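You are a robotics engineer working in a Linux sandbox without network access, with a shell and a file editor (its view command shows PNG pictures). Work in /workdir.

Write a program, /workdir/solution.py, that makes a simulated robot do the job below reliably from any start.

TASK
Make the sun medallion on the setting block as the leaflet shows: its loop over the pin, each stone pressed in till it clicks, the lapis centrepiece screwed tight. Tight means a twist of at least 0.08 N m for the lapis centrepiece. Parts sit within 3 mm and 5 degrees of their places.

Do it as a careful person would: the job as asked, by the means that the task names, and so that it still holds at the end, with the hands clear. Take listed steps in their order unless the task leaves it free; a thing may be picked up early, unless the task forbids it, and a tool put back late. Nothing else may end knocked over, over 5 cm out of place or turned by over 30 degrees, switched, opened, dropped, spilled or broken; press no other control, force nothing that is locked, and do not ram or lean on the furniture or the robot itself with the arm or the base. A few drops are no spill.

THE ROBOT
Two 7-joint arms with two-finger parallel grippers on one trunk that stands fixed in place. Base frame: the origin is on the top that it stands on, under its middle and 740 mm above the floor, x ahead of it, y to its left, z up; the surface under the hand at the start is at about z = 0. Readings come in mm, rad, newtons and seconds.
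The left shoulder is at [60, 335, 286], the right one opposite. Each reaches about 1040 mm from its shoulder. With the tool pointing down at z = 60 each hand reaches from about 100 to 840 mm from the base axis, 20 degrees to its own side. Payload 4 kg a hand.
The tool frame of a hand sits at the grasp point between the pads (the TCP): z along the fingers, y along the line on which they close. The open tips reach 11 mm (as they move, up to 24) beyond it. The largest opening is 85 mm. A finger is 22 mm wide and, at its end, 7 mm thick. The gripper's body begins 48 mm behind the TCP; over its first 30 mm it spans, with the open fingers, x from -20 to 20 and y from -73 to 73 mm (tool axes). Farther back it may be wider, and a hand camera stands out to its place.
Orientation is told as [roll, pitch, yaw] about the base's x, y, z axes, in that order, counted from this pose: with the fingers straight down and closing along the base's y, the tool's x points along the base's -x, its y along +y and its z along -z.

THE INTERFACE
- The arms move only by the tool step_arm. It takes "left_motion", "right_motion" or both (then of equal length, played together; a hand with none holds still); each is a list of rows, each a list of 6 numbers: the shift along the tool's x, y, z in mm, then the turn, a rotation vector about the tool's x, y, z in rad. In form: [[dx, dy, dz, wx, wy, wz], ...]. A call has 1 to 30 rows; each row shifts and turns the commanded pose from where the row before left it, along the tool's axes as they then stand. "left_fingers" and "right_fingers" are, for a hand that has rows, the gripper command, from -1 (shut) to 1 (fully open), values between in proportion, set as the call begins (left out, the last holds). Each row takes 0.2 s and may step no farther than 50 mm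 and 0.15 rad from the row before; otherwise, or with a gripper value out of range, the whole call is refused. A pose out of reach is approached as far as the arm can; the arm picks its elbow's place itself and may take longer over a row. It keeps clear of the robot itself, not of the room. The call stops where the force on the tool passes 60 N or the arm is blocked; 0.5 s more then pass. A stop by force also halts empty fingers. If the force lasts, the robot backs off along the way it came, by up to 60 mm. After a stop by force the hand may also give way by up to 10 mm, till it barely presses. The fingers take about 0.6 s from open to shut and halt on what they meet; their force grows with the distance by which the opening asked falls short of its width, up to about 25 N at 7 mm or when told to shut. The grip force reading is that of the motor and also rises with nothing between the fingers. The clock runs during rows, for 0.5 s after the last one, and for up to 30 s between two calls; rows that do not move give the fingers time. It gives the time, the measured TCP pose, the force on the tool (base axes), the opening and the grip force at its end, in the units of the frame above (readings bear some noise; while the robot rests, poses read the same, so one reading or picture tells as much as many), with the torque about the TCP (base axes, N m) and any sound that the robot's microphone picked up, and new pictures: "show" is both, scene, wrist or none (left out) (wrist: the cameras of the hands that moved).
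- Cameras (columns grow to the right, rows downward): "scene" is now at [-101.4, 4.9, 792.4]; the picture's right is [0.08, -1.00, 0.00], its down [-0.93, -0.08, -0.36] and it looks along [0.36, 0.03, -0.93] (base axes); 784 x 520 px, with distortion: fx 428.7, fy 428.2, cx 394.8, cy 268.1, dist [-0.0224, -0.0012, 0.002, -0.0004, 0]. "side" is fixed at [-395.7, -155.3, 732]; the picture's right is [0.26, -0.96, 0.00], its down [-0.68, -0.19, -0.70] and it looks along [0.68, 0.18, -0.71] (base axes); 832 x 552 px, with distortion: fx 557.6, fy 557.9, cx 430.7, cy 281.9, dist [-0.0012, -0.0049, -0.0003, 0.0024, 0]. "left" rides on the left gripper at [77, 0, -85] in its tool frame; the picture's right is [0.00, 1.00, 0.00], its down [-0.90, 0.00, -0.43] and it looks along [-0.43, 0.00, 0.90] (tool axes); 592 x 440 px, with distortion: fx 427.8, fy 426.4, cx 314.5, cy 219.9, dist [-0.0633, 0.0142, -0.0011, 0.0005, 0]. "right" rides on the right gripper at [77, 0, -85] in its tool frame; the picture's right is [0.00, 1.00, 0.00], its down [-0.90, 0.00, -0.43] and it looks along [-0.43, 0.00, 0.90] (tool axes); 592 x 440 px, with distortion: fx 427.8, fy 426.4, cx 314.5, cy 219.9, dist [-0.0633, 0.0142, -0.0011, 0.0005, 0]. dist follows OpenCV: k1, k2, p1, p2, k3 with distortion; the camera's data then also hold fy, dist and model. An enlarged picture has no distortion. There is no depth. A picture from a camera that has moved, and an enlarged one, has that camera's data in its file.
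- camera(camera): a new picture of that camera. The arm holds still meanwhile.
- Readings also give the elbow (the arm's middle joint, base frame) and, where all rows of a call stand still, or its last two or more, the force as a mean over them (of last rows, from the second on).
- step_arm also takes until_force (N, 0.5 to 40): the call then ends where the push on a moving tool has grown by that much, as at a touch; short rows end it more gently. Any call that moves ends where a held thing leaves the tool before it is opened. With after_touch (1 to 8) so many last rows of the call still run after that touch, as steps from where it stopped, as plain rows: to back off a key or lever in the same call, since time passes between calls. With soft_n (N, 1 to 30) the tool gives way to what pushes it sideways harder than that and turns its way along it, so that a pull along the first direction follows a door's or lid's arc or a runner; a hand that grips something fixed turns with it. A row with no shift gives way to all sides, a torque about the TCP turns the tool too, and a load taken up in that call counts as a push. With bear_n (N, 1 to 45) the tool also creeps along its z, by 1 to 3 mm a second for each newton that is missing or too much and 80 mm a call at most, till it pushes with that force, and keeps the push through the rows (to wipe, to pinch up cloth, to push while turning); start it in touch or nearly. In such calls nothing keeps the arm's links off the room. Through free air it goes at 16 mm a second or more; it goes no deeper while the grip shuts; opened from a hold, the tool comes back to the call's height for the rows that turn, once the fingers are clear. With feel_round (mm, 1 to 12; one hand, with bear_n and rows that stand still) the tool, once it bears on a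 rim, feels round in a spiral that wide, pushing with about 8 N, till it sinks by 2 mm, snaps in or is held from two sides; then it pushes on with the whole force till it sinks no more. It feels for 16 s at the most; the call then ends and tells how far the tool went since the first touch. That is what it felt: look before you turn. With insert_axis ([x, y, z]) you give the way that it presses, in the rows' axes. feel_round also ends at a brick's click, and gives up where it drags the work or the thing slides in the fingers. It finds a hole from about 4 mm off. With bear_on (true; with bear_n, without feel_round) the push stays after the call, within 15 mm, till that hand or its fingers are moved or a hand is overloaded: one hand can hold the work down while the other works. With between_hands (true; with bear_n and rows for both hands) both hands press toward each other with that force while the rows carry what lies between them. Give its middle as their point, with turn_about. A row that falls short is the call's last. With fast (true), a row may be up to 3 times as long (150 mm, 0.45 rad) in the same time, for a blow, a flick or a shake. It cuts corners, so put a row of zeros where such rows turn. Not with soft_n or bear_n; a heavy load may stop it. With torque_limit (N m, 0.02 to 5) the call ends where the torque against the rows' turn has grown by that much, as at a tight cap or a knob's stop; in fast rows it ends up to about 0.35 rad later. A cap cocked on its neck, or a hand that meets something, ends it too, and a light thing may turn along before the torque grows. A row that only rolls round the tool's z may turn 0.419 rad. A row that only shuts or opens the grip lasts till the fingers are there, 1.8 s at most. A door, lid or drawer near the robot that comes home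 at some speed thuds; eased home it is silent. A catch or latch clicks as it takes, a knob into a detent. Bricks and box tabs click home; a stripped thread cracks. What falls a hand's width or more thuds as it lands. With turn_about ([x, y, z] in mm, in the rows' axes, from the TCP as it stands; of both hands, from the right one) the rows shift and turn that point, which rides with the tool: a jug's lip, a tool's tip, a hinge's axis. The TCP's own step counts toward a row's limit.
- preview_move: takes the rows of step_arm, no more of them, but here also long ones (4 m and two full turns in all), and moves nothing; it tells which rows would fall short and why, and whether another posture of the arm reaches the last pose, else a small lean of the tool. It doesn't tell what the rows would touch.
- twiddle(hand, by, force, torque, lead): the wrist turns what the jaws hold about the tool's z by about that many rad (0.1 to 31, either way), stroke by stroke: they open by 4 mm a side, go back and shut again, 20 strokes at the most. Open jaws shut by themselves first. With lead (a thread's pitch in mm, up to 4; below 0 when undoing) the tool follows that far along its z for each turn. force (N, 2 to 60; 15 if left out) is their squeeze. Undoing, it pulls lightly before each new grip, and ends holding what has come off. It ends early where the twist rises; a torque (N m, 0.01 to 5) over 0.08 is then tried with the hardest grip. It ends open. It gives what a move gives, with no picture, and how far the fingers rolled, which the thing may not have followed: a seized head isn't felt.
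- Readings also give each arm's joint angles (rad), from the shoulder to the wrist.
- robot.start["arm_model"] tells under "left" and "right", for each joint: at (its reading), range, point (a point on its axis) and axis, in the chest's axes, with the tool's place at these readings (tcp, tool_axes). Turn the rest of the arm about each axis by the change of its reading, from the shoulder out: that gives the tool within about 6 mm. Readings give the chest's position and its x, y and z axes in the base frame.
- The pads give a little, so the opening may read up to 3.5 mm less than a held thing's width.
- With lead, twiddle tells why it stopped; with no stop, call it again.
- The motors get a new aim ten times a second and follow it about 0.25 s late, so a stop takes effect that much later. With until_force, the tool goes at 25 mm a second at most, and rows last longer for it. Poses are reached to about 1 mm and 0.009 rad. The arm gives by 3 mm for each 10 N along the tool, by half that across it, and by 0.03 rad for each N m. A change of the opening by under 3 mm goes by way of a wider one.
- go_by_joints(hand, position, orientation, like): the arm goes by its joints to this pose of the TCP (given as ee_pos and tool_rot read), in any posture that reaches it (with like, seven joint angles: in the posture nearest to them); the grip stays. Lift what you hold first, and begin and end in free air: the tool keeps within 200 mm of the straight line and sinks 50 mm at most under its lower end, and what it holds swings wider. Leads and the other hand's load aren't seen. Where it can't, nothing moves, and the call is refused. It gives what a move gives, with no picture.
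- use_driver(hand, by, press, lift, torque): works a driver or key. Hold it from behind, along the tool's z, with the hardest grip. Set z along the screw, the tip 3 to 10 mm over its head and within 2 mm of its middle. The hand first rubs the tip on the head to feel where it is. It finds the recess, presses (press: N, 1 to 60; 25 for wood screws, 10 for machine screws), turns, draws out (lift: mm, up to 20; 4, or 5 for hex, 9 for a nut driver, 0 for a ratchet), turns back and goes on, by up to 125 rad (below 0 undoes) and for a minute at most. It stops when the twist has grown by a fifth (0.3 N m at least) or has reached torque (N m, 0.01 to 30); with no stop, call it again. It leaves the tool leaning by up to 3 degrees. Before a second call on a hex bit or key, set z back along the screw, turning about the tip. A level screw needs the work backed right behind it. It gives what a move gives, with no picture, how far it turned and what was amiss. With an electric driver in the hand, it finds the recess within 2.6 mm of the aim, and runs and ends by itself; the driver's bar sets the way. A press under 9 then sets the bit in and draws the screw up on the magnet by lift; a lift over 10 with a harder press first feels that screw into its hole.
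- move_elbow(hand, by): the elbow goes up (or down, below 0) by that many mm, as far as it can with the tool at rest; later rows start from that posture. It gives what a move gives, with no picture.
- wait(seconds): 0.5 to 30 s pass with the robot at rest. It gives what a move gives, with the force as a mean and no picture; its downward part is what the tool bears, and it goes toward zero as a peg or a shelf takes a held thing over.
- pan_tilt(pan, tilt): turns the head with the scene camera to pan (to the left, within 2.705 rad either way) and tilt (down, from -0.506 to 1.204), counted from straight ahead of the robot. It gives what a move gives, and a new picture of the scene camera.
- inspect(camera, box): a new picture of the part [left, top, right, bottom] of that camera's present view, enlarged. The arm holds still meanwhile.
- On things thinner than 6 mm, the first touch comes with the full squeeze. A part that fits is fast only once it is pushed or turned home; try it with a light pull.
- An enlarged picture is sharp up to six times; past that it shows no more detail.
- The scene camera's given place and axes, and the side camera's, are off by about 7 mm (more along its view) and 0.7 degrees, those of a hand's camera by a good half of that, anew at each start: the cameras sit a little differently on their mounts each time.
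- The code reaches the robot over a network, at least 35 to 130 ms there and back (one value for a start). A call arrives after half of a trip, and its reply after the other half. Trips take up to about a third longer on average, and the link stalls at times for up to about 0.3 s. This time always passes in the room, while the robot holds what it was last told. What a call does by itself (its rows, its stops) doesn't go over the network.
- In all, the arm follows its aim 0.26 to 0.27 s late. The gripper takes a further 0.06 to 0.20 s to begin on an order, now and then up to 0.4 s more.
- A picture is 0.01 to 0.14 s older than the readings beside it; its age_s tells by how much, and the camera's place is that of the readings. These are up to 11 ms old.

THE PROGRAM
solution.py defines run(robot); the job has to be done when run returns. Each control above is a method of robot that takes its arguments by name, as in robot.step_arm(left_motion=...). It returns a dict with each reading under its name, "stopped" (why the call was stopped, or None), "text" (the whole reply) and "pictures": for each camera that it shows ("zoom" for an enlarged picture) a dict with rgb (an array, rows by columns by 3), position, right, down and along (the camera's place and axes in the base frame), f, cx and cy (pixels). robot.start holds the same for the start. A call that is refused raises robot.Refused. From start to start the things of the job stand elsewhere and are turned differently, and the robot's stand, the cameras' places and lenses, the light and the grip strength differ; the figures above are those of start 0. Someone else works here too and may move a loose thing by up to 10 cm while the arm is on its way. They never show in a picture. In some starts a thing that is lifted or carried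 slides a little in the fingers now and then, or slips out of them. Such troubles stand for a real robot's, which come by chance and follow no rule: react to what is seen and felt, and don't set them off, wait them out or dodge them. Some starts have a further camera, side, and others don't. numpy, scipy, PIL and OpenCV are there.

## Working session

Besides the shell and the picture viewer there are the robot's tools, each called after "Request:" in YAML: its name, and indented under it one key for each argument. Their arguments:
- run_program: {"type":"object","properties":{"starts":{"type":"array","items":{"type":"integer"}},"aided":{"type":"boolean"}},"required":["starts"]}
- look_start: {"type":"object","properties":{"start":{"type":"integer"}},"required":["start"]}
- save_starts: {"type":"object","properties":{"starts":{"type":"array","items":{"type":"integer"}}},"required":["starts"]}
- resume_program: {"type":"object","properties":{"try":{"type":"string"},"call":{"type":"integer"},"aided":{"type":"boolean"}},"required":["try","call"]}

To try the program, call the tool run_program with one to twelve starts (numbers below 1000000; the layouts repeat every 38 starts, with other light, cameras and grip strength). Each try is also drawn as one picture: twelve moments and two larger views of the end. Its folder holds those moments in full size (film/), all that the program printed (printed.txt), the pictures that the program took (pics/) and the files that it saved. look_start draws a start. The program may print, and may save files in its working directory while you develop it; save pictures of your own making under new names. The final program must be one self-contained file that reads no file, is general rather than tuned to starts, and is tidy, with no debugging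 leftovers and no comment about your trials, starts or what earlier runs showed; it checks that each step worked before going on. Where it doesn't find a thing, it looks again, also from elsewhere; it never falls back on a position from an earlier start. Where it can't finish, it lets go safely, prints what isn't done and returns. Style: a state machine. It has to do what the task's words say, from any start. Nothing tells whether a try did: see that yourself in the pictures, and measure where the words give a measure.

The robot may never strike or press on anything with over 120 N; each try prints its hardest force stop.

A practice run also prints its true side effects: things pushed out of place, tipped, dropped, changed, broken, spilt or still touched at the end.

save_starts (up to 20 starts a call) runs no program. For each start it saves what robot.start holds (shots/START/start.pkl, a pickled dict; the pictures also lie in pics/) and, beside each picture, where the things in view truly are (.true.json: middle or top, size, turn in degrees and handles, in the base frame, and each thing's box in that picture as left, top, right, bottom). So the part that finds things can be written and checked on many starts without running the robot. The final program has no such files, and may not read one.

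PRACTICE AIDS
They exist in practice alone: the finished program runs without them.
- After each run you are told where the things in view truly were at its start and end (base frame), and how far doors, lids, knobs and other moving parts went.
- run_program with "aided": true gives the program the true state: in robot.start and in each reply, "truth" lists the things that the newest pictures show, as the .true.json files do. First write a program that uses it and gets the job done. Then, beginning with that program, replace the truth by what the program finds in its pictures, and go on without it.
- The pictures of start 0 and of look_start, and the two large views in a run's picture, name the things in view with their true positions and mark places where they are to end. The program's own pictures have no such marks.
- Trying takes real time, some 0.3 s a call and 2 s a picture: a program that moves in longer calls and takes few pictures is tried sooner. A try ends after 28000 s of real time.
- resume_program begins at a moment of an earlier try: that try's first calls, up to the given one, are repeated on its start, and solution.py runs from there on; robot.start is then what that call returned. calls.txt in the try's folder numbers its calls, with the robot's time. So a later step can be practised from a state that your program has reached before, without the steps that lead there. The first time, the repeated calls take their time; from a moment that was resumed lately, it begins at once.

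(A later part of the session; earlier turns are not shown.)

```bash
cd /workdir && cat dev/p5_plan.py
```

```text
# ---------------------------------------------------------------------------- the room

class Part:
    """A part by its kind, the middle of its foot, its axes, and how far off that place may be."""

    def __init__(self, kind, place, doubt):
        self.kind, self.place, self.axes, self.doubt = kind, place, np.eye(3), doubt
        self.sightings = 1
        self.step = None        # the leaflet's step in which it was set
        self.examined = False   # whether it was seen from close by
        self.views = []         # close views of it as it lies now
        self.tipped = False     # whether it may lie otherwise than upright
        self.propped = False    # whether it lies on something else than the bench
        # Its width where it is gripped, its reach and height, and the fingertips' height over its foot in the grip.
        self.width, self.radius, self.top, self.tips = {
            "plate": (16.0, PLATE_REACH, STUD_TOP, 4.4), "lapis": (28.0, 14.0, 20.0, 2.8),
            "turquoise": (16.0, 8.0, 15.0, 6.8)}.get(kind, (16.0, 8.0, 15.0, 5.3))

    @property
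    def middle(self):
        return self.place + self.top / 2 * self.axes[:, 2]

    def depth(self, axis):
        """How far it reaches down from its middle when its axis points this way."""
        return self.top / 2 if self.kind == "plate" else rest_height(self.kind, axis)

    def lay(self, middle, axis):
        """Notes a gem's pose."""
        self.axes = turn(np.arctan2(axis[1], axis[0])) @ rotation([0.0, np.arccos(np.clip(axis[2], -1, 1)), 0.0])
        self.place, self.tipped = middle - self.top / 2 * axis, axis[2] < 0.97

    def posts(self):
        """Upright cylinders (x, y, radius, bottom, top) round it."""
        x, y, z = self.middle
        if self.kind == "plate":
            return [(x, y, radius, 0, self.place[2] + top + radius * np.hypot(*self.axes[:2, 2]))
                    for radius, top in ((8.5, self.top), (47, SEAT_RIM), (self.radius, SEAT_FLOOR))]
        spare = 2.5 if self.tipped else 0.5
        return [(x, y, self.radius + spare, 0, z + self.depth(-self.axes[:, 2]))]

    def balls(self):
        """Balls that cover it, in its own axes."""
        if self.kind != "plate":
            return np.array([[0, 0, self.top / 2, self.radius + 1]])
        rings = np.concatenate([r * radial(np.arange(n) * 2 * np.pi / n) for r, n in ((66, 32), (48, 16), (30, 8))])
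        return np.c_[rings + 3 * UP, np.full(len(rings), 4.0)]


def outside(*excesses):
    """The distance from a body, given by how far a point lies beyond each of its faces."""
    return np.linalg.norm(np.clip(excesses, 0, None), axis=0) + np.minimum(np.max(excesses, 0), 0)


class Room:
    """What is known to stand on the table, and how near a set of balls comes to it."""

    def __init__(self):
        self.leaflet = None
        self.block = None        # middle of its top
        self.block_turn = None   # bearing of the loop pin
        self.loose = []          # the parts that lie about
        self.outlines = []       # things of a gem's size that showed no gem's colour
        self.plate = None        # the plate, once it lies on the block
        self.fitted = []         # the gems that are set on it
        self.bumped = False      # whether an arm met something since the leaflet was last seen

    def on_bench_axes(self, points):
        """The coordinates of points in the block's axes; till its pins are measured, the leaflet gives its turn."""
        facing = self.leaflet.facing if self.block_turn is None else self.block_turn
        return np.moveaxis((points - at_height(self.block, 0.0)) @ turn(facing), -1, 0)

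    def on_bench(self, points):
        """Whether points lie over the bare top of the bench."""
        x, y, _ = self.on_bench_axes(points)
        return (x > BENCH_FRONT + 8) & (x < BENCH_BACK - 8) & (np.abs(y) < BENCH_HALF - 15) & (
            np.maximum(np.abs(x), np.abs(y)) > FOOT_HALF + 2)

    def posts(self, leave_out):
        """Upright cylinders (x, y, radius, bottom, top) round the block and the parts, but for one of these."""
        posts = [post for part in self.loose + self.fitted if part is not leave_out for post in part.posts()]
        if self.plate is not None and self.plate is not leave_out:
            posts += self.plate.posts()[:1]
        if self.block_turn is not None:
            posts += [(*self.block[:2], BLOCK_RADIUS + 1, BLOCK_UNDERSIDE, BLOCK_TOP),
                      (*self.block[:2], PEDESTAL_RADIUS, 0, BLOCK_TOP)]
            posts += [(*(self.block + radius * radial(self.block_turn + bearing))[:2], 2.5, BLOCK_TOP, PIN_TOP)
                      for radius, bearing in PINS]
        else:
            posts.append((*self.block[:2], 88, 0, PIN_TOP))
        return posts

    def clearance(self, balls, leave_out=None):
        """The least distance from each set of balls to the things, the leaflet and what stands round the bench."""
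        centres, radii = balls[..., :3], balls[..., 3]
        if self.leaflet is None:
            return np.full(radii.shape[:-1], 500.0)
        x, y, z = self.on_bench_axes(centres)
        local = centres - self.leaflet.foot
        face = (z * LEAFLET_RUN - local @ self.leaflet.back * LEAFLET_TOP) / np.hypot(LEAFLET_RUN, LEAFLET_TOP)
        beside = np.abs(local @ self.leaflet.side) - LEAFLET_HALF
        gaps = [np.max([face, beside - 4, z - LEAFLET_TOP - 6], 0) - 4, BENCH_BACK - x,
                outside(BENCH_HALF - y, SHELVES_FRONT - x), outside(y + BENCH_HALF + 20, z - NEIGHBOUR_TOP),
                outside(np.abs(x) - FOOT_HALF, np.abs(y) - FOOT_HALF, z - FOOT_TOP)]
        gaps += [outside(level_distance(centres, post) - post[2], np.maximum(z - post[4], post[3] - z))
                 for post in self.posts(leave_out)]
        return (np.min(gaps, 0) - radii).min(-1)

    def hide_in(self, view):
        """Marks the leaflet and the block in a view."""
        ring = radial(np.arange(24) * np.pi / 12)
        view.hide(self.leaflet.corners(6))
        for radius, heights in ((BLOCK_RADIUS, (BLOCK_UNDERSIDE, BLOCK_TOP)), (PEDESTAL_RADIUS + 2, (0, BLOCK_UNDERSIDE))):
            view.hide(np.concatenate([at_height(self.block, z) + radius * ring for z in heights]))
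        if self.block_turn is not None:
            corners = np.sqrt(2) * (FOOT_HALF + 1) * radial(self.block_turn + np.pi / 4 + np.arange(4) * np.pi / 2)
            view.hide(np.concatenate([at_height(self.block, z) + corners for z in (0, FOOT_TOP)]))

    def take_in(self, view, middle, half, step, doubt):
        """Brings the list of loose gems up to date with what a view shows."""
        missed = [part for part in self.loose if part.kind != "plate" and not part.propped]
        plates = [part.place for part in self.loose if part.kind == "plate"]
        for kind, place in find_gems(view, middle, half, step):
            if not self.on_bench(place) or any(level_distance(place, plate) < PLATE_REACH + 3 for plate in plates):
                continue
            same = [gem for gem in missed if (kind in (gem.kind, None) or gem.tipped and kind == "howlite")
                    and level_distance(gem.middle, place) < gem.doubt + doubt + gem.radius - 3]
            if same:
                gem = min(same, key=lambda gem: level_distance(gem.middle, place))
                missed.remove(gem)
                gem.sightings += 1
                surer = doubt < gem.doubt if gem.tipped else doubt <= gem.doubt and kind == gem.kind
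                if surer or level_distance(gem.middle, place) > gem.radius + doubt:
                    gem.place, gem.doubt = gem.place + place - at_height(gem.middle, 0.0), doubt
            elif kind is not None:
                self.loose.append(Part(kind, place, doubt))
            else:
                self.outlines.append(Part(None, place, doubt))
        for gem in missed:
            around = gem.middle + (gem.radius + 6 + gem.doubt / 2) * radial(np.arange(12) * np.pi / 6)
            if doubt <= 2 * gem.doubt and view.sees(view.project(around)).all() and np.abs(around - middle)[:, :2].max() < half:
                self.loose.remove(gem)
        self.drop_doubles()

    def drop_doubles(self):
        """Forgets a howlite that is only the metal base of a gem that has tipped over."""
        tipped = [gem for gem in self.loose if gem.tipped]
        self.loose = [part for part in self.loose if part.kind != "howlite" or part.tipped or part.examined
                      or all(level_distance(gem.middle, part.middle) > gem.radius + 2 for gem in tipped)]


def ball_gap(balls, others):
    """The least distance from each set of balls to the other balls."""
    squares = (balls[..., :3] ** 2).sum(-1)[..., None] + (others[:, :3] ** 2).sum(-1) - 2 * balls[..., :3] @ others[:, :3].T
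    return (np.sqrt(np.maximum(squares, 0)) - others[:, 3] - balls[..., 3:]).min((-1, -2))


def likeness(postures, others):
    """For each posture, how many of the others are much the same but for the wrist's roll."""
    return (np.abs(postures[:, None] - np.reshape(others, (-1, 7)))[..., :6].max(-1) < 0.12).sum(1)


def swing(postures):
    """How far the elbow stands out sideways from over the line between shoulder and wrist, as an angle."""
    return np.abs(postures[..., 2] * np.sin(postures[..., 1]))


def in_runs(way):
    """The stops along a way of postures. Where the wrist gets straight, only short runs keep the robot on the way."""
    counts = [1 + int(np.abs(b - a).max() / 0.6) * (min(a[5], b[5]) < 0.4) for a, b in zip(way, way[1:])]
    return [stop for a, b, count in zip(way, way[1:], counts) for stop in np.linspace(a, b, count + 1)[1:]]


# ---------------------------------------------------------------------------- a hand

class Trouble(Exception):
    """A step went otherwise than planned."""


class NoWay(Trouble):
    """The arm can't get to a pose."""


class Hand:
    """One arm with its gripper and camera."""

    def __init__(self, robot, name, room):
        self.robot, self.name, self.room = robot, name, room
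        self.arm = Arm(robot.start, name)
        self.other = None
        self.mount, self.calibrated = np.zeros(6), False
        self.load = np.zeros((0, 4))   # balls round what it holds, in the tool frame
        self.parked = False
        self.refused = []              # postures to which the robot found no way, in the present step
        self.in_the_way = []           # where this arm was parked when the other one found no way
        self.visited = []              # the last postures that it went to by its joints
        self.sounds = []               # what was heard while it moved and hasn't been dealt with
        self.read(robot.start)
        self.aim, self.aim_axes = self.place, self.axes

    def read(self, reply):
        self.place = np.array(reply[self.name + "_ee_pos"])
        self.axes = Rotation.from_euler("xyz", reply[self.name + "_tool_rot"]).as_matrix() @ TOOL_DOWN
        self.joints = np.array(reply[self.name + "_joint angles"])
        self.force = np.array(reply[self.name + "_force"])
        self.gap = reply[self.name + "_finger_gap"]
        self.stopped = reply["stopped"]
        self.fell_short = "out of reach" in reply["text"]
        self.bumped = "leant on" in reply["text"] or "blocked" in reply["text"] or np.linalg.norm(self.force) > 8
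        for line in reply["text"].splitlines():
            if line.startswith("heard:"):
                self.sounds += line[6:].replace(",", " ").split()

    @property
    def holding(self):
        """Whether the fingers, told to shut, have something between them."""
        return self.gap > 4

    def heard(self, sound):
        """How often a sound was heard since the last asking."""
        count = self.sounds.count(sound)
        self.sounds = [other for other in self.sounds if other != sound]
        return count

    def balls(self):
        return arm_balls(self.arm, self.joints, self.gap)

    def room_for(self, joints, gap=None, poses=None, leave_out=None, others=None):
        """The least clearance of the arm in each posture: with its load, or without at exact poses of the tool."""
        tcp, axes, points, _ = self.arm.forward(joints)
        if poses is not None:
            tcp, axes = poses
        shape = hand_balls(self.gap if gap is None else gap)
        hand, links = placed(np.r_[shape, self.load] if poses is None else shape, tcp, axes), self.arm.link_balls(points)
        whole = np.concatenate([hand, links], 1)
        fixed = np.r_[MAST_BALLS, self.other.arm.column_balls() if others is None else others]
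        above_table = hand[:, 16:len(shape), 2] - shape[16:, 3]
        return np.min([self.room.clearance(whole, leave_out), ball_gap(whole, fixed) - 4,
                       ball_gap(hand, self.arm.column_balls()) - 4, above_table.min(1)], 0)

    def try_poses(self, places, axes, lifts, gap=None, leave_out=None, back=None):
        """Rates tool poses that are approached along the tool's z, or against back, from these distances, farthest first.

        Gives the postures at the first distance and the least clearance on the way; that is -inf if out of reach.
        """
        places, axes = np.atleast_2d(places), np.reshape(axes, (-1, 3, 3))
        back = -axes[:, :, 2] if back is None else np.broadcast_to(back, places.shape)
        first, good = self.arm.reach(places + lifts[0] * back, axes)
        good &= likeness(first, self.refused) < 2
        joints, least = first.copy(), np.full(len(places), 500.0)
        for lift in lifts:
            good &= self.arm.slack(joints) > 0.1
            if not good.any():
                break
            poses = places[good] + lift * back[good], axes[good]
            joints[good], reached = self.arm.follow(joints[good], *poses)
            room = self.room_for(joints[good], gap, poses, leave_out)
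            least[good] = np.minimum(least[good], np.where(reached, room, -np.inf))
        good &= (self.arm.slack(joints) > 0.1) & (joints[:, 3] > 0.3)
        return first, np.where(good, least, -np.inf)

    def sight(self, part, places, axes):
        """How far the camera's line of sight to a part stays from what could hide it, for each tool pose."""
        ends, parts = places + axes @ CAMERA_AT, np.linspace(0.12, 1, 14)[:, None]
        line = (part.middle - 4 * UP) * (1 - parts) + ends[:, None] * parts
        line = np.concatenate([line, np.zeros((*line.shape[:2], 1))], 2)
        return np.minimum(self.room.clearance(line, part), ball_gap(line, MAST_BALLS))

    def effort(self, joints):
        """A cost for going to these postures and working there."""
        return (np.abs(joints - self.joints).max(-1) + 4 * np.clip(0.45 - self.arm.slack(joints), 0, None)
                + swing(joints) + np.abs(joints[..., 4]))

    def postures_round(self, headings, out, height):
        """Postures with the tool upright, at these headings and this distance from the shoulder."""
        places = at_height(self.arm.shoulder, height) + out * radial(headings)
        return self.arm.reach(places, np.array([tool_axes(h + np.pi) for h in headings]))[0]

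    def rests(self):
        """Folded postures over the arm's own base, the usual one first, and postures with the hand behind the base."""
        folded = self.postures_round(-self.arm.side * np.array([0.25, 0.9, -0.5, 1.5, -1.2, 2.2, -2.0, 2.8]), 130, 440)
        return np.r_[folded, self.postures_round(-self.arm.side * np.array([2.7, -2.7, -2.3]), 240, 440)]

    def between(self, a, b):
        return np.linspace(a, b, int(np.abs((b - a) * [2, 2, 1, 2, 1, 1, 0.5]).max() / 0.05) + 3)

    def route(self, goal, others=None):
        """Postures that lead to the goal through free air, each joined to the last by a straight run of the joints."""
        ends = np.array([self.joints, goal])
        for need in np.unique(np.minimum([5.0, 14.0], self.room_for(ends, others=others).min() - 2.5))[::-1]:
            way = self.way_between(ends, need, others)
            if way is not None:
                return in_runs(way)
        raise NoWay(f"the {self.name} arm finds no free way")

    def stops_for(self, ends):
        """Postures that a way may lead through: near its ends, round the shoulder, and where the arm has just been."""
        tcp, axes, _, _ = self.arm.forward(ends)
        shifts = [60 * UP, 150 * UP, 260 * UP, -70 * axes[:, :, 2], *(70 * radial(YAWS[::4]) + 30 * UP)]
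        stops = [self.arm.follow(ends, tcp + shift, axes)[0] for shift in shifts]
        headings = -self.arm.side * np.linspace(-0.6, 2.9, 11)
        stops += [self.postures_round(headings, *shape) for shape in ((130, 440), (210, 260), (300, 180), (380, 330))]
        stops = np.concatenate(stops + [np.reshape(self.visited, (-1, 7))])
        return np.concatenate([np.c_[stops[:, :6], np.full(len(stops), roll)] for roll in ends[:, 6]])

    def way_between(self, ends, need, others):
        """A way of postures from one end to the other that keeps this clearance; None if none is found."""
        def free(a, b):
            way = self.between(a, b)
            tcp = self.arm.forward(way)[0]
            return tcp[:, 2].min() > min(tcp[0, 2], tcp[-1, 2]) - 25 and self.room_for(way, others=others).min() > need

        if free(*ends):
            return ends
        stops = self.stops_for(ends)
        nodes = np.r_[ends, stops[(self.arm.slack(stops) > 0.05) & (self.room_for(stops, others=others) > need + 4)]]
        costs = np.abs(nodes[:, None] - nodes).max(-1) + 0.3 * np.abs(nodes[:, None] - nodes)[..., :6].sum(-1) + 0.4
        untried, blocked = np.ones_like(costs), np.zeros(len(nodes))
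        for _ in range(400):
            # The more runs from a stop were found blocked, the later its other runs are tried.
            before = dijkstra(costs + 0.25 * (blocked[:, None] + blocked) * untried, indices=1, return_predecessors=True)[1]
            if before[0] < 0:
                break
            path = [0]
            while path[-1] != 1:
                path.append(before[path[-1]])
            for a, b in zip(path, path[1:]):
                if untried[a, b] and not free(nodes[a], nodes[b]):
                    costs[a, b] = costs[b, a] = np.inf
                    blocked[[a, b]] += 1
                    break
                untried[a, b] = untried[b, a] = 0
            else:
                return nodes[path]
        return None

    def call_joints(self, joints, pose=None):
        """Goes to a posture, or to the exact pose that it stands for."""
        place, axes = pose or [part[0] for part in self.arm.forward(joints)[:2]]
        angles = Rotation.from_matrix(axes @ TOOL_DOWN).as_euler("xyz")
        self.read(self.robot.go_by_joints(hand=self.name, position=place.tolist(), orientation=angles.tolist(),
                                          like=joints.tolist()))
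        self.aim, self.aim_axes = (self.place, self.axes) if self.stopped else (place, axes)
        self.visited = self.visited[-5:] + [self.joints]

    def run_joints(self, joints, pose=None, halving=True):
        """Goes to a posture; where that is refused, by way of one between. Where the arm meets something, it goes back."""
        before = self.joints
        try:
            self.call_joints(joints, pose)
        except self.robot.Refused as refusal:
            if not halving or np.abs(joints - before).max() < 0.4:
                raise NoWay(f"the {self.name} arm can't go there: {refusal}")
            self.run_joints((before + joints) / 2, None, False)
            self.run_joints(joints, pose, False)
            return
        if self.bumped:
            self.room.bumped = True
            self.refused += [self.joints, joints]
            self.call_joints(before)
            raise NoWay(f"the {self.name} arm met something")
        if self.stopped:
            raise Trouble(f"the {self.name} arm was stopped: {self.stopped}")

    def draw_in(self):
        """Draws the hand up and toward its shoulder, which is safe before the room is known."""
        toward = unit(at_height(self.place - self.arm.shoulder, 0.0))
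        self.move(at_height(self.arm.shoulder + 230 * toward, max(self.place[2], 430.0)), step=40.0)

    def park(self, clear_of=None):
        """Folds the arm away; with clear_of (balls), into a posture that leaves those free.

        Tells whether it is content: False if it is in their way and can't get to a posture that would be better.
        """
        def gap(joints):
            if clear_of is None:
                return 45.0
            balls = arm_balls(self.arm, joints, self.gap)[9:]
            return min(45.0, ball_gap(balls, clear_of), ball_gap(balls[:6], clear_of) - 15)

        now = gap(self.joints) if self.parked else -np.inf
        if now > 25:
            return True
        rests = self.rests()
        rests[:, 6] = np.clip(self.joints[6], -2.0, 2.0)
        room = self.room_for(rests)
        rests = rests[room >= min(10.0, room.max())]
        worth = np.array([gap(rest) for rest in rests]) - 40 * likeness(rests, self.in_the_way)
        now -= 40 * likeness(self.joints[None], self.in_the_way)[0]
        free = np.flatnonzero((worth > now + 3) & (self.room_for(rests, others=self.other.balls()) > 10))
        for best in free[np.argsort(-worth[free], kind="stable")[:3]]:
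            try:
                for joints in self.route(rests[best], self.other.balls()):
                    self.parked = False
                    self.run_joints(joints)
            except NoWay:
                continue
            self.parked, now = True, worth[best]
            break
        if not self.parked:
            # The robot keeps its arms apart by itself, and more exactly than the balls do.
            for joints in self.route(rests[worth.argmax()]):
                self.run_joints(joints)
            self.parked, now = True, worth.max()
        return now > min(0.0, worth.max() - 8)

    def travel(self, place, axes, joints, reach_on=0.0):
        """Goes through free air to a pose, with the other arm out of the way, also of a further approach."""
        try:
            self.other.park()
            last = self.arm.follow(joints, place + reach_on * axes[:, 2], axes)[0][0]
            while True:
                way = self.route(joints)
                swept = np.concatenate([np.linspace(a, b, 5) for a, b in zip([self.joints] + way, way + [last])])
                swept = np.concatenate([arm_balls(self.arm, posture, self.gap)[9:] for posture in swept])
                if self.other.park(swept) or self.parked:
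                    break
                self.park()
            self.parked = False
            for stop in way[:-1]:
                self.run_joints(stop)
            self.run_joints(joints, (place, axes))
        except NoWay:
            self.note_refusal(joints)
            raise

    def note_refusal(self, joints):
        self.refused.append(joints)
        self.other.in_the_way.append(self.other.joints)

    def rows_to(self, place, axes, step):
        spin = Rotation.from_matrix(self.aim_axes.T @ axes).as_rotvec()
        count = min(28, int(max(np.linalg.norm(place - self.aim) / step, np.linalg.norm(spin) / 0.08)) + 1)
        return [[*((self.aim_axes @ rotation(spin * i / count)).T @ (place - self.aim) / count).tolist(),
                 *(spin / count).tolist()] for i in range(count)]

    def step(self, rows, gap=None, **options):
        if gap is not None:
            options[self.name + "_fingers"] = float(np.clip(2 * gap / FULL_GAP - 1, -1, 1))
        self.read(self.robot.step_arm(**{self.name + "_motion": rows}, **options))

    def move(self, place, axes=None, step=20.0, rest=0, **options):
        """Goes straight to a pose; tells whether it got there without being stopped."""
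        axes = self.aim_axes if axes is None else axes
        way, joints = place - self.aim, self.joints
        self.step(self.rows_to(place, axes, step) + [[0.0] * 6] * rest, **options)
        if self.fell_short:
            self.note_refusal(joints)
        if self.stopped and "row's line" in self.stopped:
            self.aim, self.aim_axes = self.aim + way * ((self.place - self.aim) @ way) / (way @ way + 1e-9), axes
        elif self.stopped or self.fell_short:
            self.aim, self.aim_axes = self.place, self.axes
            return False
        else:
            self.aim, self.aim_axes = place, axes
        return not self.stopped

    def go(self, place, axes=None, **options):
        """Like move, but through free air, where nothing should stop it."""
        if not self.move(place, axes, **options):
            raise Trouble(f"the {self.name} hand didn't get there: {self.stopped or 'it fell short'}")

    def lower(self, place, force):
        """Goes slowly toward a place, till it pushes with this force; tells whether it touched."""
        self.move(place, step=2.0, until_force=force)
        return bool(self.stopped)

    def settle(self):
        self.step([[0.0] * 6])

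    def set_gap(self, gap):
        """Opens or shuts the fingers and waits for them."""
        self.step([[0.0] * 6] * 6, gap)

    def look(self, at=None, radius=None):
        """A picture from the hand's camera, with the robot masked; with at and radius, enlarged round that point."""
        if at is None:
            picture = self.robot.camera(camera=self.name)["pictures"][self.name]
        else:
            picture = self.robot.inspect(camera=self.name, box=self.box_round(at, radius))["pictures"]["zoom"]
        view = View(picture, self.mount)
        for hull in finger_hulls(self.gap, 1.0 if self.calibrated else 6.0):
            view.hide(self.place + hull @ self.axes.T)
        links = self.arm.link_balls(self.arm.forward(self.joints)[2])[0]
        view.hide_balls(np.r_[MAST_BALLS, self.arm.column_balls(), links[:8], self.other.balls()] + [0, 0, 0, 5])
        return view

    def camera_for(self, place, axes):
        """The view, without its picture, that the camera would have with the tool at this pose."""
        picture = self.robot.start["pictures"][self.name]
        turned = axes @ CAMERA_AXES
        return View(dict(picture, position=place + axes @ CAMERA_AT, right=turned[:, 0], down=turned[:, 1],
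                         along=turned[:, 2]), self.mount)

    def box_round(self, at, radius):
        view = self.camera_for(self.place, self.axes)
        size = np.array(view.rgb.shape[1::-1], float)
        half = size / size[1] * min(radius * view.focal[0] / np.linalg.norm(at - view.origin), size[1] / 2)
        middle = np.clip(view.project(at), half, size - half)
        return [int(round(edge)) for edge in np.r_[middle - half, middle + half]]
```

```bash
cd /workdir && sed -n 1,480p dev/p6_job.py
```

```text
# ---------------------------------------------------------------------------- the job

class Hopeless(Exception):
    """The job can't be finished."""


class Grip:
    """A hand's pose for gripping a part, the opening on the way there, and the way back from it."""

    def __init__(self, hand, place, axes, joints, gap, back, blind):
        self.hand, self.place, self.axes, self.joints, self.gap, self.back = hand, place, axes, joints, gap, back
        self.blind = blind   # whether something hides the part from the hand's camera on that way

    def resembles(self, other):
        """Whether the fingers stand much alike in both."""
        return np.linalg.norm(self.place - other.place) < 15 and np.abs((self.axes * other.axes).sum(0)).min() > 0.96


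# Kinds of grip in the order of preference: the tool's lean, how far the part sits from the middle of the pads,
# by how much the fingers open wider than the part, and the clearance that the arm needs.
GRIP_STYLES = ((0.0, 0, 11, 4.0), (0.0, 6, 10, 3.0), (0.0, 6, 6, 1.5), (0.2, 0, 10, 3.0), (0.2, 6, 8, 2.0),
               (0.35, 0, 10, 3.0), (0.35, 6, 8, 2.0), (0.5, 5, 8, 2.0), (0.62, 5, 6, 0.5), (0.62, 8, 6, 0.5),
               (0.12, 8, 6, 0.5), (0.25, 8, 6, 0.5), (0.4, 8, 6, 0.5))
LEAST_ROOM = -2.0     # the clearance at which a grip is still tried, gently, where there is no better one
MOST_LEAN = (-0.6, 1.35)   # how far the tool can lean near the table, with its camera down and up

YAWS = np.arange(24) * np.pi / 12
HOVER = 80.0          # distance from which a grip is approached
HEAD_DOUBT = 25.0     # how far off a place seen from the head may be
GEM_FIT = 0.35        # the least fit at which a gem is taken to be there
TABLE_MIDDLE, TABLE_HALF = np.array([220.0, 0.0, 0.0]), 540.0

# Where a hand looks at a place from: its roll, its height and how far it stands aside.
STANDS = ((2.1, 135, 25), (0.7, 195, -45), (-0.7, 130, -25), (-2.1, 185, 45))


class Job:
    """The state machine: each state is a method that does its step and returns the next state."""

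    def __init__(self, robot):
        self.robot, self.room = robot, Room()
        self.mishaps = (Trouble, robot.Refused, ValueError, cv2.error)   # the last two come from fits that break down
        self.hands = [Hand(robot, name, self.room) for name in ("left", "right")]
        self.hands[0].other, self.hands[1].other = self.hands[::-1]
        self.hand = self.hands[0]          # the hand at work
        self.steps = [("plate", None), *SEATS, ("lapis", None)]
        self.part, self.grip = None, None  # the loose part that is being fetched, and how
        self.held = None                   # the part in the hand, with its pose in the tool frame
        self.last_held_at = None           # where it was when the fingers last showed it
        self.head_shift = np.zeros(3)      # correction of the head camera's place
        self.in_doubt = False              # whether what has been set must be looked over
        self.popped = 0                    # how many of the stones that were set have come loose
        self.trail = None                  # points near which a missing part should lie
        self.falls = {}                    # for each kind of part that left the fingers, the way along which it did
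        self.others = 0                    # how many of its kind were known when a part went missing
        self.first_looks = []              # the searches that are made at once for it
        self.searches = []                 # the searches that are left for the present step, if no part is known
        self.unseen = np.zeros((0, 3))     # spots of the bench that the present search hasn't seen
        self.phantoms = []                 # what was taken for a part and a closer look didn't confirm
        self.setbacks, self.trips = 0, 0   # in the present step
        self.failed = []                   # the grips that didn't get hold of a part, in the present step

    @property
    def kind(self):
        return self.steps[0][0]

    def work(self):
        state, patience = self.survey, 80
        try:
            while state is not None:
                try:
                    state = state()
                except self.mishaps as trouble:
                    print(f"Setback: {trouble}")
                    state, self.setbacks, patience = self.recover, self.setbacks + 1, patience - 1
                    if self.setbacks > 20 or patience == 0:
                        raise Hopeless("too much went wrong") from trouble
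        except Hopeless as reason:
            print(f"Stopping: {reason}")
            self.give_up()
        self.withdraw()

    # ------------------------------------------------------------------------ looking

    def head_view(self, picture):
        """A view from the head, with the robot masked."""
        view = View(dict(picture, position=np.array(picture["position"]) + self.head_shift))
        view.hide_balls(np.concatenate([MAST_BALLS[:-1]] + [hand.balls() for hand in self.hands]) + [0, 0, 0, 6])
        return view

    def take_in(self, view, middle, half, step, doubt, with_plate=False):
        """Notes the loose parts that a view shows and the spots of the bench that it covers."""
        room = self.room
        room.hide_in(view)
        if with_plate and self.kind == "plate":
            self.note_plate(view, middle, half, doubt)
        room.take_in(view, middle, half, step, doubt)
        room.loose = [part for part in room.loose if part.kind == "plate" or not self.refuted(part)]
        near, far = [view.sees(view.project(self.unseen[:, None] + radius * radial(YAWS[::3]))).mean(1) for radius in (6, 20)]
        self.unseen = self.unseen[(near < 1) | (far < 0.5) | (np.abs(self.unseen - middle)[:, :2].max(1) > half - 15)]

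    def refuted(self, part):
        """Whether the like of it was looked for there in vain: once for a glimpse from afar, else twice."""
        vain = sum(part.kind == other.kind and level_distance(part.place, other.place) < 12 for other in self.phantoms)
        return vain >= (1 if part.doubt >= HEAD_DOUBT or part.kind is None else 2)

    def note_plate(self, view, middle, half, doubt):
        """Looks for the loose plate in a view of the bench."""
        found = find_plate(view, middle, half)
        if found is None or not self.room.on_bench(found[0]):
            return
        plate = next((part for part in self.room.loose if part.kind == "plate"), None)
        if plate is None:
            plate = Part("plate", found[0], doubt)
            self.room.loose.append(plate)
        pose = measure_plate(view, *found) if doubt < HEAD_DOUBT else None
        plate.place, plate.axes = pose or (found[0], turn(found[1]))
        plate.doubt, plate.propped = 1.0 if pose else max(doubt, 10.0), False

    def look_round(self, hand, middle, half):
        """Takes a picture with a hand's camera and notes the parts that it shows."""
        self.take_in(hand.look(), middle, half, 1.0, 4.0, True)

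    def look_from_head(self, enlarged):
        """Looks the bench over with the head camera; if enlarged, in four tiles."""
        room = self.room
        for hand in self.hands:
            hand.park()
        picture = self.robot.pan_tilt(pan=0.0, tilt=1.204)["pictures"]["scene"]
        view = self.head_view(picture)
        room.leaflet, room.bumped = find_leaflet(view, room.block) or room.leaflet, False
        self.take_in(view, TABLE_MIDDLE, TABLE_HALF, 1.5, HEAD_DOUBT, True)
        for corner in 0.45 * np.array(list(np.ndindex(2, 2))) if enlarged else []:
            box = np.r_[corner, corner + 0.55] * np.tile(picture["rgb"].shape[1::-1], 2)
            view = self.head_view(self.robot.inspect(camera="scene", box=np.int32(box).tolist())["pictures"]["zoom"])
            self.take_in(view, TABLE_MIDDLE, TABLE_HALF, 1.5, HEAD_DOUBT)

    def peer_at(self, spot):
        """Looks at a spot of the table with whichever hand's camera best sees it; tells whether one could."""
        axes = np.array([tool_axes(yaw, lean) for lean in (0.0, 0.45, -0.45) for yaw in YAWS[::2]])
        places = spot - axes @ (CAMERA_AT + 270 * CAMERA_AXES[:, 2] + [25, 0, 0])
        options = []
        for hand in self.hands:
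            joints, room = hand.try_poses(places, axes, [0])
            sight = hand.sight(Part("lapis", spot, 0.0), places, axes)
            worth = np.minimum(sight, 20) / 4 - hand.effort(joints) - 3 * np.abs(axes[:, 2, 0]) - 2 * hand.parked
            options += [(worth[i], hand, i, joints[i]) for i in np.flatnonzero((room > 15) & (sight > -2))]
        for _, hand, i, joints in sorted(options, key=lambda option: -option[0])[:4]:
            try:
                hand.travel(places[i], axes[i], joints)
            except NoWay:
                continue
            self.hand = hand
            self.look_round(hand, spot, 200)
            return True
        return False

    def look_from(self, centre, roll, height, aside):
        """A picture of a place from one side with the hand at work; None if it can't get there."""
        hand = self.hand
        axes = tool_axes(np.arctan2(*(hand.arm.shoulder - centre)[1::-1]) + roll + 0.1 * self.setbacks)
        places = at_height(centre, height) + np.outer([1, 0.5, 0], axes @ [0.4 * (height - 135), aside, 0])
        joints, clear = hand.try_poses(places, np.array([axes] * 3), [0])
        if clear.max() < 15:
            return None
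        best = np.argmax(clear >= 15)
        hand.travel(places[best], axes, joints[best])
        hand.settle()
        return hand.look()

    def stands(self):
        """The stands for looking, in the order that suits the wrist."""
        return STANDS if self.hand.joints[6] < 0 else STANDS[::-1]

    def views_round(self, centre):
        """Pictures of a place from as many sides as a hand can get to, with the leaflet masked."""
        for _ in self.hands:
            self.hand.set_gap(FULL_GAP)
            views = [view for stand in self.stands() if (view := self.look_from(centre, *stand)) is not None]
            if len(views) > 1:
                for view in views:
                    view.hide(self.room.leaflet.corners(6))
                return views
            self.hand = self.hand.other
        raise Trouble("no hand can look from several sides")

    # ------------------------------------------------------------------------ getting ready

    def survey(self):
        """Finds the block and the leaflet, folds the arms away and looks the bench over."""
        room = self.room
        for hand in self.hands:
            if not hand.parked:
                hand.draw_in()
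        for pan in (0.0, -0.5, 0.5):
            view = self.head_view(self.robot.pan_tilt(pan=pan, tilt=1.15)["pictures"]["scene"])
            room.block = find_block(view, np.array([300.0, 0.0]), 420)
            room.leaflet = None if room.block is None else find_leaflet(view, room.block)
            if room.leaflet is not None:
                self.look_from_head(False)
                return self.calibrate
        raise Hopeless("the setting block and the leaflet weren't found")

    def calibrate(self):
        """Measures the block, its pins and a hand camera's mounting error, from four sides; one hand at a time."""
        room = self.room
        plates = [part.place for part in room.loose if part.kind == "plate"] or [room.block]
        self.hand = hand = max((hand for hand in self.hands if not hand.calibrated),
                               key=lambda hand: level_distance(hand.arm.shoulder, plates[0]))
        centre, views = room.block, []
        for stand in self.stands():
            view = self.look_from(centre, *stand)
            if view is None:
                continue
            views.append(view)
            if len(views) == 1 and room.block_turn is None:
                centre = find_block(views[0], centre, 150)
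                if centre is None:
                    raise Trouble(f"the {hand.name} camera doesn't show the block")
        if len(views) < 3:
            raise Trouble(f"the {hand.name} hand can't look at the block from enough sides")
        mount, centre, fit = fit_mount(views, centre)
        bearing, clearness = find_pins(views, centre)
        if fit < 0.5 or clearness < 1.2:
            raise Trouble(f"the {hand.name} camera doesn't show the block clearly")
        hand.mount, hand.calibrated = mount, True
        if room.block_turn is None:
            self.head_shift = centre - room.block
            for part in room.loose + room.outlines:
                part.place = part.place + self.head_shift
            room.leaflet.foot += self.head_shift
        room.block, room.block_turn = centre, bearing
        for view in views:
            self.take_in(view, centre, 230, 1.2, 4.0)
        return self.next_step() if hand.other.calibrated else self.calibrate

    # ------------------------------------------------------------------------ searching for a part

    def candidates(self):
        """The loose parts that would do for the present step: one on the block, else the surest and handiest first."""
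        def cost(part):
            way = level_distance(part.place, self.hand.arm.shoulder) + 0.5 * level_distance(part.place, self.room.block)
            failures = sum(level_distance(grip.place, part.place) < 25 for grip in self.failed)
            return way - 5000 * part.propped + 600 * (part.sightings < 2 and part.doubt > 5) + 150 * failures

        return sorted((part for part in self.room.loose if part.kind == self.kind), key=cost)

    def fixed_balls(self):
        """Balls that cover the parts of the robot that stand on the bench."""
        return np.concatenate([MAST_BALLS] + [hand.arm.column_balls() for hand in self.hands])

    def bench_spots(self):
        """Spots all over the bench where a gem could lie."""
        spots = at_height(self.room.block, 8.0) + grid((500, 580), 20.0, turn(self.room.block_turn).T[:2])
        balls = np.c_[spots, np.zeros(len(spots))][:, None]
        return spots[self.room.on_bench(spots) & (self.room.clearance(balls) > 7) & (ball_gap(balls, self.fixed_balls()) > 4)]

    def plan_searches(self):
        """Lists the searches for the present step's part, the most promising first."""
        fell = self.kind in self.falls
        self.trail, self.first_looks, self.unseen = self.falls.get(self.kind, self.room.block[None]), [], self.bench_spots()
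        guesses, sweeps = [partial(self.guess, 200.0)] * 3 * fell, [partial(self.sweep, np.inf)] * 14
        self.searches = [*guesses, self.search_from_head, *guesses, *sweeps, self.search_block,
                         *[partial(self.guess, np.inf)] * 6, self.search_anew, *guesses, *sweeps, *guesses, *sweeps,
                         self.search_from_head]

    def miss(self, *trail, fell=False):
        """Sets out to look for a part that went missing, or fell, along these points."""
        trail = np.concatenate([np.linspace(a, b, 8) for a, b in zip(trail, trail[1:] + trail[-1:])])
        if fell:
            self.falls[self.kind], self.room.outlines = trail, []
            self.plan_searches()
        self.trail, self.others, self.unseen = trail, len(self.candidates()), self.bench_spots()
        self.first_looks = [partial(self.sweep, 120.0)] * 4
        if self.kind == "plate":
            self.first_looks.insert(0, partial(self.search_plate, trail.mean(0)))
        elif fell and level_distance(trail, self.room.block).min() < BLOCK_RADIUS + 25:
            self.first_looks.insert(0, self.search_block)

    def find(self):
        """Goes on to fetch a part for the present step, or to the next search for one."""
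        if self.room.bumped:
            self.look_from_head(False)
        parts = self.candidates()
        if self.first_looks and len(parts) <= self.others:
            return self.first_looks.pop(0)
        self.first_looks = []
        if parts:
            return self.approach
        if self.searches:
            return self.searches.pop(0)
        raise Hopeless(f"no {self.kind} was found")

    def search_from_head(self):
        self.look_from_head(True)
        return self.find

    def search_anew(self):
        self.unseen, self.phantoms = self.bench_spots(), []
        return self.find

    def sweep(self, reach):
        """Looks with a hand at the likeliest unseen patch of the bench within this distance from the trail."""
        away = level_distance(self.unseen[:, None], self.trail).min(1)
        spots, away = self.unseen[away < reach], away[away < reach]
        if len(spots):
            spot = spots[np.argmax((level_distance(spots[:, None], spots) < 90).sum(1) ** 0.5 * np.exp(-away / 200))]
            radius = 15 if self.peer_at(at_height(spot, 0.0)) else 60
            self.unseen = self.unseen[level_distance(self.unseen, spot) > radius]
        return self.find

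    def guess(self, reach):
        """Takes the colourless thing nearest to where the gem fell for that gem, lying with its metal side up."""
        room, trail = self.room, self.falls.get(self.kind, self.trail)
        things = room.outlines + [part for part in room.loose if part.kind == "howlite" and not part.examined]
        things = [(level_distance(trail, thing.place).min() + thing.doubt, Part(None, thing.place, thing.doubt))
                  for thing in things]
        things = [(away, thing) for away, thing in things if away < reach and not self.refuted(thing)]
        if things and self.kind != "plate":
            thing = min(things, key=lambda pair: pair[0])[1]
            self.phantoms.append(thing)
            room.loose = [part for part in room.loose if part.kind != "howlite" or level_distance(part.place, thing.place) > 15]
            room.loose.append(Part(self.kind, thing.place, max(thing.doubt, 6.0)))
            room.loose[-1].tipped = True
        return self.find

    def search_block(self):
        """Looks from several sides for a part that fell onto the block."""
        room, gem = self.room, Part(self.kind, None, 1.0)
        if self.kind == "plate":
            return partial(self.search_plate, room.block)
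        views = self.views_round(room.block)
        for view in views:
            view.hide_balls([[*other.middle, other.radius + 2] for other in room.fitted])
        near = find_stray(views, room.block, gem.radius - 1)
        if near is not None:
            middle, axis, fit, _ = pose_gem(views, self.kind, near, False)
            if fit > GEM_FIT:
                gem.lay(middle, axis)
                return partial(self.take_stray, gem)
        for view in views:
            self.take_in(view, room.block, 230, 1.2, 4.0)
        return self.find

    def search_plate(self, near):
        """Looks from several sides for the plate, which may lie aslant on something."""
        plate = Part("plate", None, 1.0)
        plate.place, plate.axes = pose_plate(self.views_round(near), near) or (None, None)
        return self.find if plate.place is None else partial(self.take_stray, plate)

    # ------------------------------------------------------------------------ fetching a part

    def take_stray(self, part):
        """Goes on to fetch a part that fell onto something, unless it fell into its place."""
        room, (place, axes) = self.room, self.target()
        room.loose = [other for other in room.loose if not other.propped and other.kind != "plate"]
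        if part.kind == "plate" and np.abs(part.axes - axes).max() < 0.06 and np.linalg.norm(part.place - place) < 2.5:
            room.plate = part
            return self.check_plate
        if part.kind not in ("plate", "lapis") and not part.tipped and np.linalg.norm(part.place - place) < 3.5:
            return partial(self.press_home, part, True)
        part.propped = True
        room.loose.append(part)
        return self.approach

    def target(self):
        """Where the foot of the present step's part is to end, and its axes there."""
        plate = self.room.plate
        if self.kind == "plate":
            return self.room.block, turn(self.room.block_turn)
        if self.kind == "lapis":
            return plate.place + HUB_TOP * UP, plate.axes
        return plate.place + SEAT_CIRCLE * plate.axes @ radial(np.radians(self.steps[0][1])) + SEAT_FLOOR * UP, plate.axes

    def grip_places(self, part, middle, axes, shifts):
        """The TCP's places for gripping a part whose middle is there, so far along the pads, with these tool axes."""
        bottom = middle[2] - part.depth(part.axes[:, 2])
        floor = bottom + SEAT_FLOOR * (part.kind == "plate")
        if part.propped and self.room.plate is not None:
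            among_cups = level_distance(middle, self.room.block) < PLATE_RADIUS + 14
            floor = max(floor, BLOCK_TOP + (SEAT_RIM if among_cups else SEAT_FLOOR))
        slope = axes[:, 2, 0]
        tips = np.maximum(0 if part.tipped else bottom + part.tips, floor + 1.4 + 11 * np.abs(slope) + shifts * slope)
        to_tips = tip_reach(part.width) * axes[:, :, 2] + shifts[:, None] * axes[:, :, 0]
        return at_height(middle, 0.0) + np.outer(tips, UP) - to_tips

    def ways_to_grip(self, part):
        """Yields sets of grips (yaw, lean, shift), each with its spare opening and needed clearance, the best set first."""
        x, y, z = part.axes[:, 2]
        aslant = abs(z) < 0.97 and part.kind != "plate"
        square = np.arctan2(y, x) + np.array([np.pi, 0.0, -np.pi / 2, np.pi / 2])[:2 if abs(z) > 0.3 else 4]
        if part.tipped:
            # With its crown toward the camera and near the pads' far edge, leaning the tool will stand it up.
            steep = [(-0.4, 11, 4.0)] if part.kind == "lapis" and z < -0.3 else []
            for lean, spare, need in steep + [(-0.15, 11, 4.0), (0.0, 8, 2.0)]:
                yield [(yaw, lean, -4) for yaw in (square[:1] if aslant else YAWS)], spare, need
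        for yaws in (square, YAWS) if aslant else (YAWS,):
            for lean, shift, spare, need in GRIP_STYLES[:3] if yaws is square else GRIP_STYLES:
                finer = np.r_[yaws, yaws + np.pi / 24] if yaws is YAWS and (lean or part.propped) else yaws
                ways = [(yaw, side, end) for side in {lean, -lean} for end in {shift, -shift} for yaw in finer]
                if not (part.kind == "plate" and shift):
                    yield ways, spare + 2 * (aslant and yaws is YAWS), need

    def choose_grip(self, part, reluctance=0.0):
        """The best way to grip a part: upright where there is room, else leaning; None if there is none.

        A grip that the hand isn't yet turned for needs more clearance, by the reluctance.
        """
        flat = part.kind == "plate"
        goal, goal_axes = self.target()
        sets_it = [flat or self.ways_to_set(hand, [0, 0, tip_reach(part.width) + part.tips])[3].max() > LEAST_ROOM
                   for hand in self.hands]
        slant, tight = slant_to(part.axes[:, 2] if flat else UP), [(-np.inf, None)]
        for ways, spare, need in self.ways_to_grip(part):
            axes, shifts = np.array([tool_axes(*way[:2]) for way in ways]), np.array(ways)[:, 2]
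            places, gap, options = self.grip_places(part, part.middle, axes, shifts), part.width + spare, []
            high = places[:, 2] + 24 * axes[:, 2, 2] + shifts * axes[:, 2, 0] - part.middle[2]   # the tips over its middle
            places, axes = part.middle + (places - part.middle) @ slant.T, slant @ axes
            back = np.tile(slant[:, 2], (len(axes), 1)) if flat else -axes[:, :, 2]
            for hand, handy in zip(self.hands, sets_it):
                joints, room = hand.try_poses(places, axes, [HOVER, 50, 25, 0], gap, part, back)
                sight = np.minimum(*[hand.sight(part, places + lift * back, axes) for lift in (HOVER, 20)])
                stays = np.abs(axes - hand.aim_axes).max((1, 2)) < 0.02
                worth = (np.minimum(room, 9) / 3 + np.minimum(sight, 12) / 4 - hand.effort(joints)
                         - 2.5 * hand.parked + 1.5 * stays + 8 * handy)
                if flat and part.doubt < 5:
                    carried = goal_axes @ part.axes.T @ axes
                    ends, end_room = hand.try_poses(self.grip_places(part, goal + part.top / 2 * UP, carried, shifts), carried,
                                                    [30, 0], gap, part, UP)
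                    worth += (axes[:, :, 0] @ part.axes[:, 0]) / 2 - 4 * np.clip(0.45 - hand.arm.slack(ends), 0, None)
                    room = np.minimum(room, end_room)
                for i in np.flatnonzero((room > LEAST_ROOM) & ((sight > 0) | (not flat)) & (high < 2)):
                    grip = Grip(hand, places[i], axes[i], joints[i], gap, back[i], sight[i] <= 0)
                    failures = sum(grip.resembles(other) for other in self.failed)
                    shallow = part.tipped and high[i] > -0.5
                    if room[i] > need + reluctance * (not stays[i]) and sight[i] > 6 and not failures and not shallow:
                        options.append((worth[i], grip))
                    ease = min(room[i], 4.0) - 5 if grip.blind else min(room[i], sight[i] - 2, 4.0)
                    tight.append((ease + 0.7 * stays[i] - 10 * failures - 3 * shallow, grip))
            if options:
                return max(options, key=lambda option: option[0])[1]
        return max(tight, key=lambda option: option[0])[1]

    def forget(self, part):
        """Gives up a part that isn't where it was thought to be, and sets out to look round there."""
        self.phantoms.append(part)
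        if part in self.room.loose:
            self.room.loose.remove(part)
        self.miss(part.middle, fell=part.propped)

    def confirm(self, part, seen):
        """Keeps a part that was just seen or that a close look finds, else gives it up; tells whether it is kept."""
        if not (seen or part.kind != "plate" and self.examine(part)):
            self.forget(part)
        elif part not in self.room.loose:
            self.room.loose.append(part)
        return part in self.room.loose

    def approach(self):
        """Brings a hand over the part and looks, till the part lies where the hand is aimed."""
        part = self.candidates()[0]
        self.trips += 1
        if self.trips > 45:
            raise Hopeless(f"the {part.kind} can't be brought to its place")
        grip, flat = self.choose_grip(part), part.kind == "plate"
        for looks in range(5):
            if (grip is None or grip.blind) and not part.propped and self.peer_at(part.place):
                if not self.confirm(part, flat):
                    return self.find
                grip = self.choose_grip(part)
            if grip is None:
                self.forget(part)
                raise Trouble(f"there is no room to grip the {part.kind}")
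            self.hand = hand = grip.hand
            before, sightings = part.middle, part.sightings
            if abs(hand.gap - grip.gap) > 8:
                hand.set_gap(grip.gap)
            hand.travel(grip.place + HOVER * grip.back, grip.axes, grip.joints, HOVER)
            if not (part.propped or grip.blind):
                part.doubt = max(part.doubt, 4.0)
```

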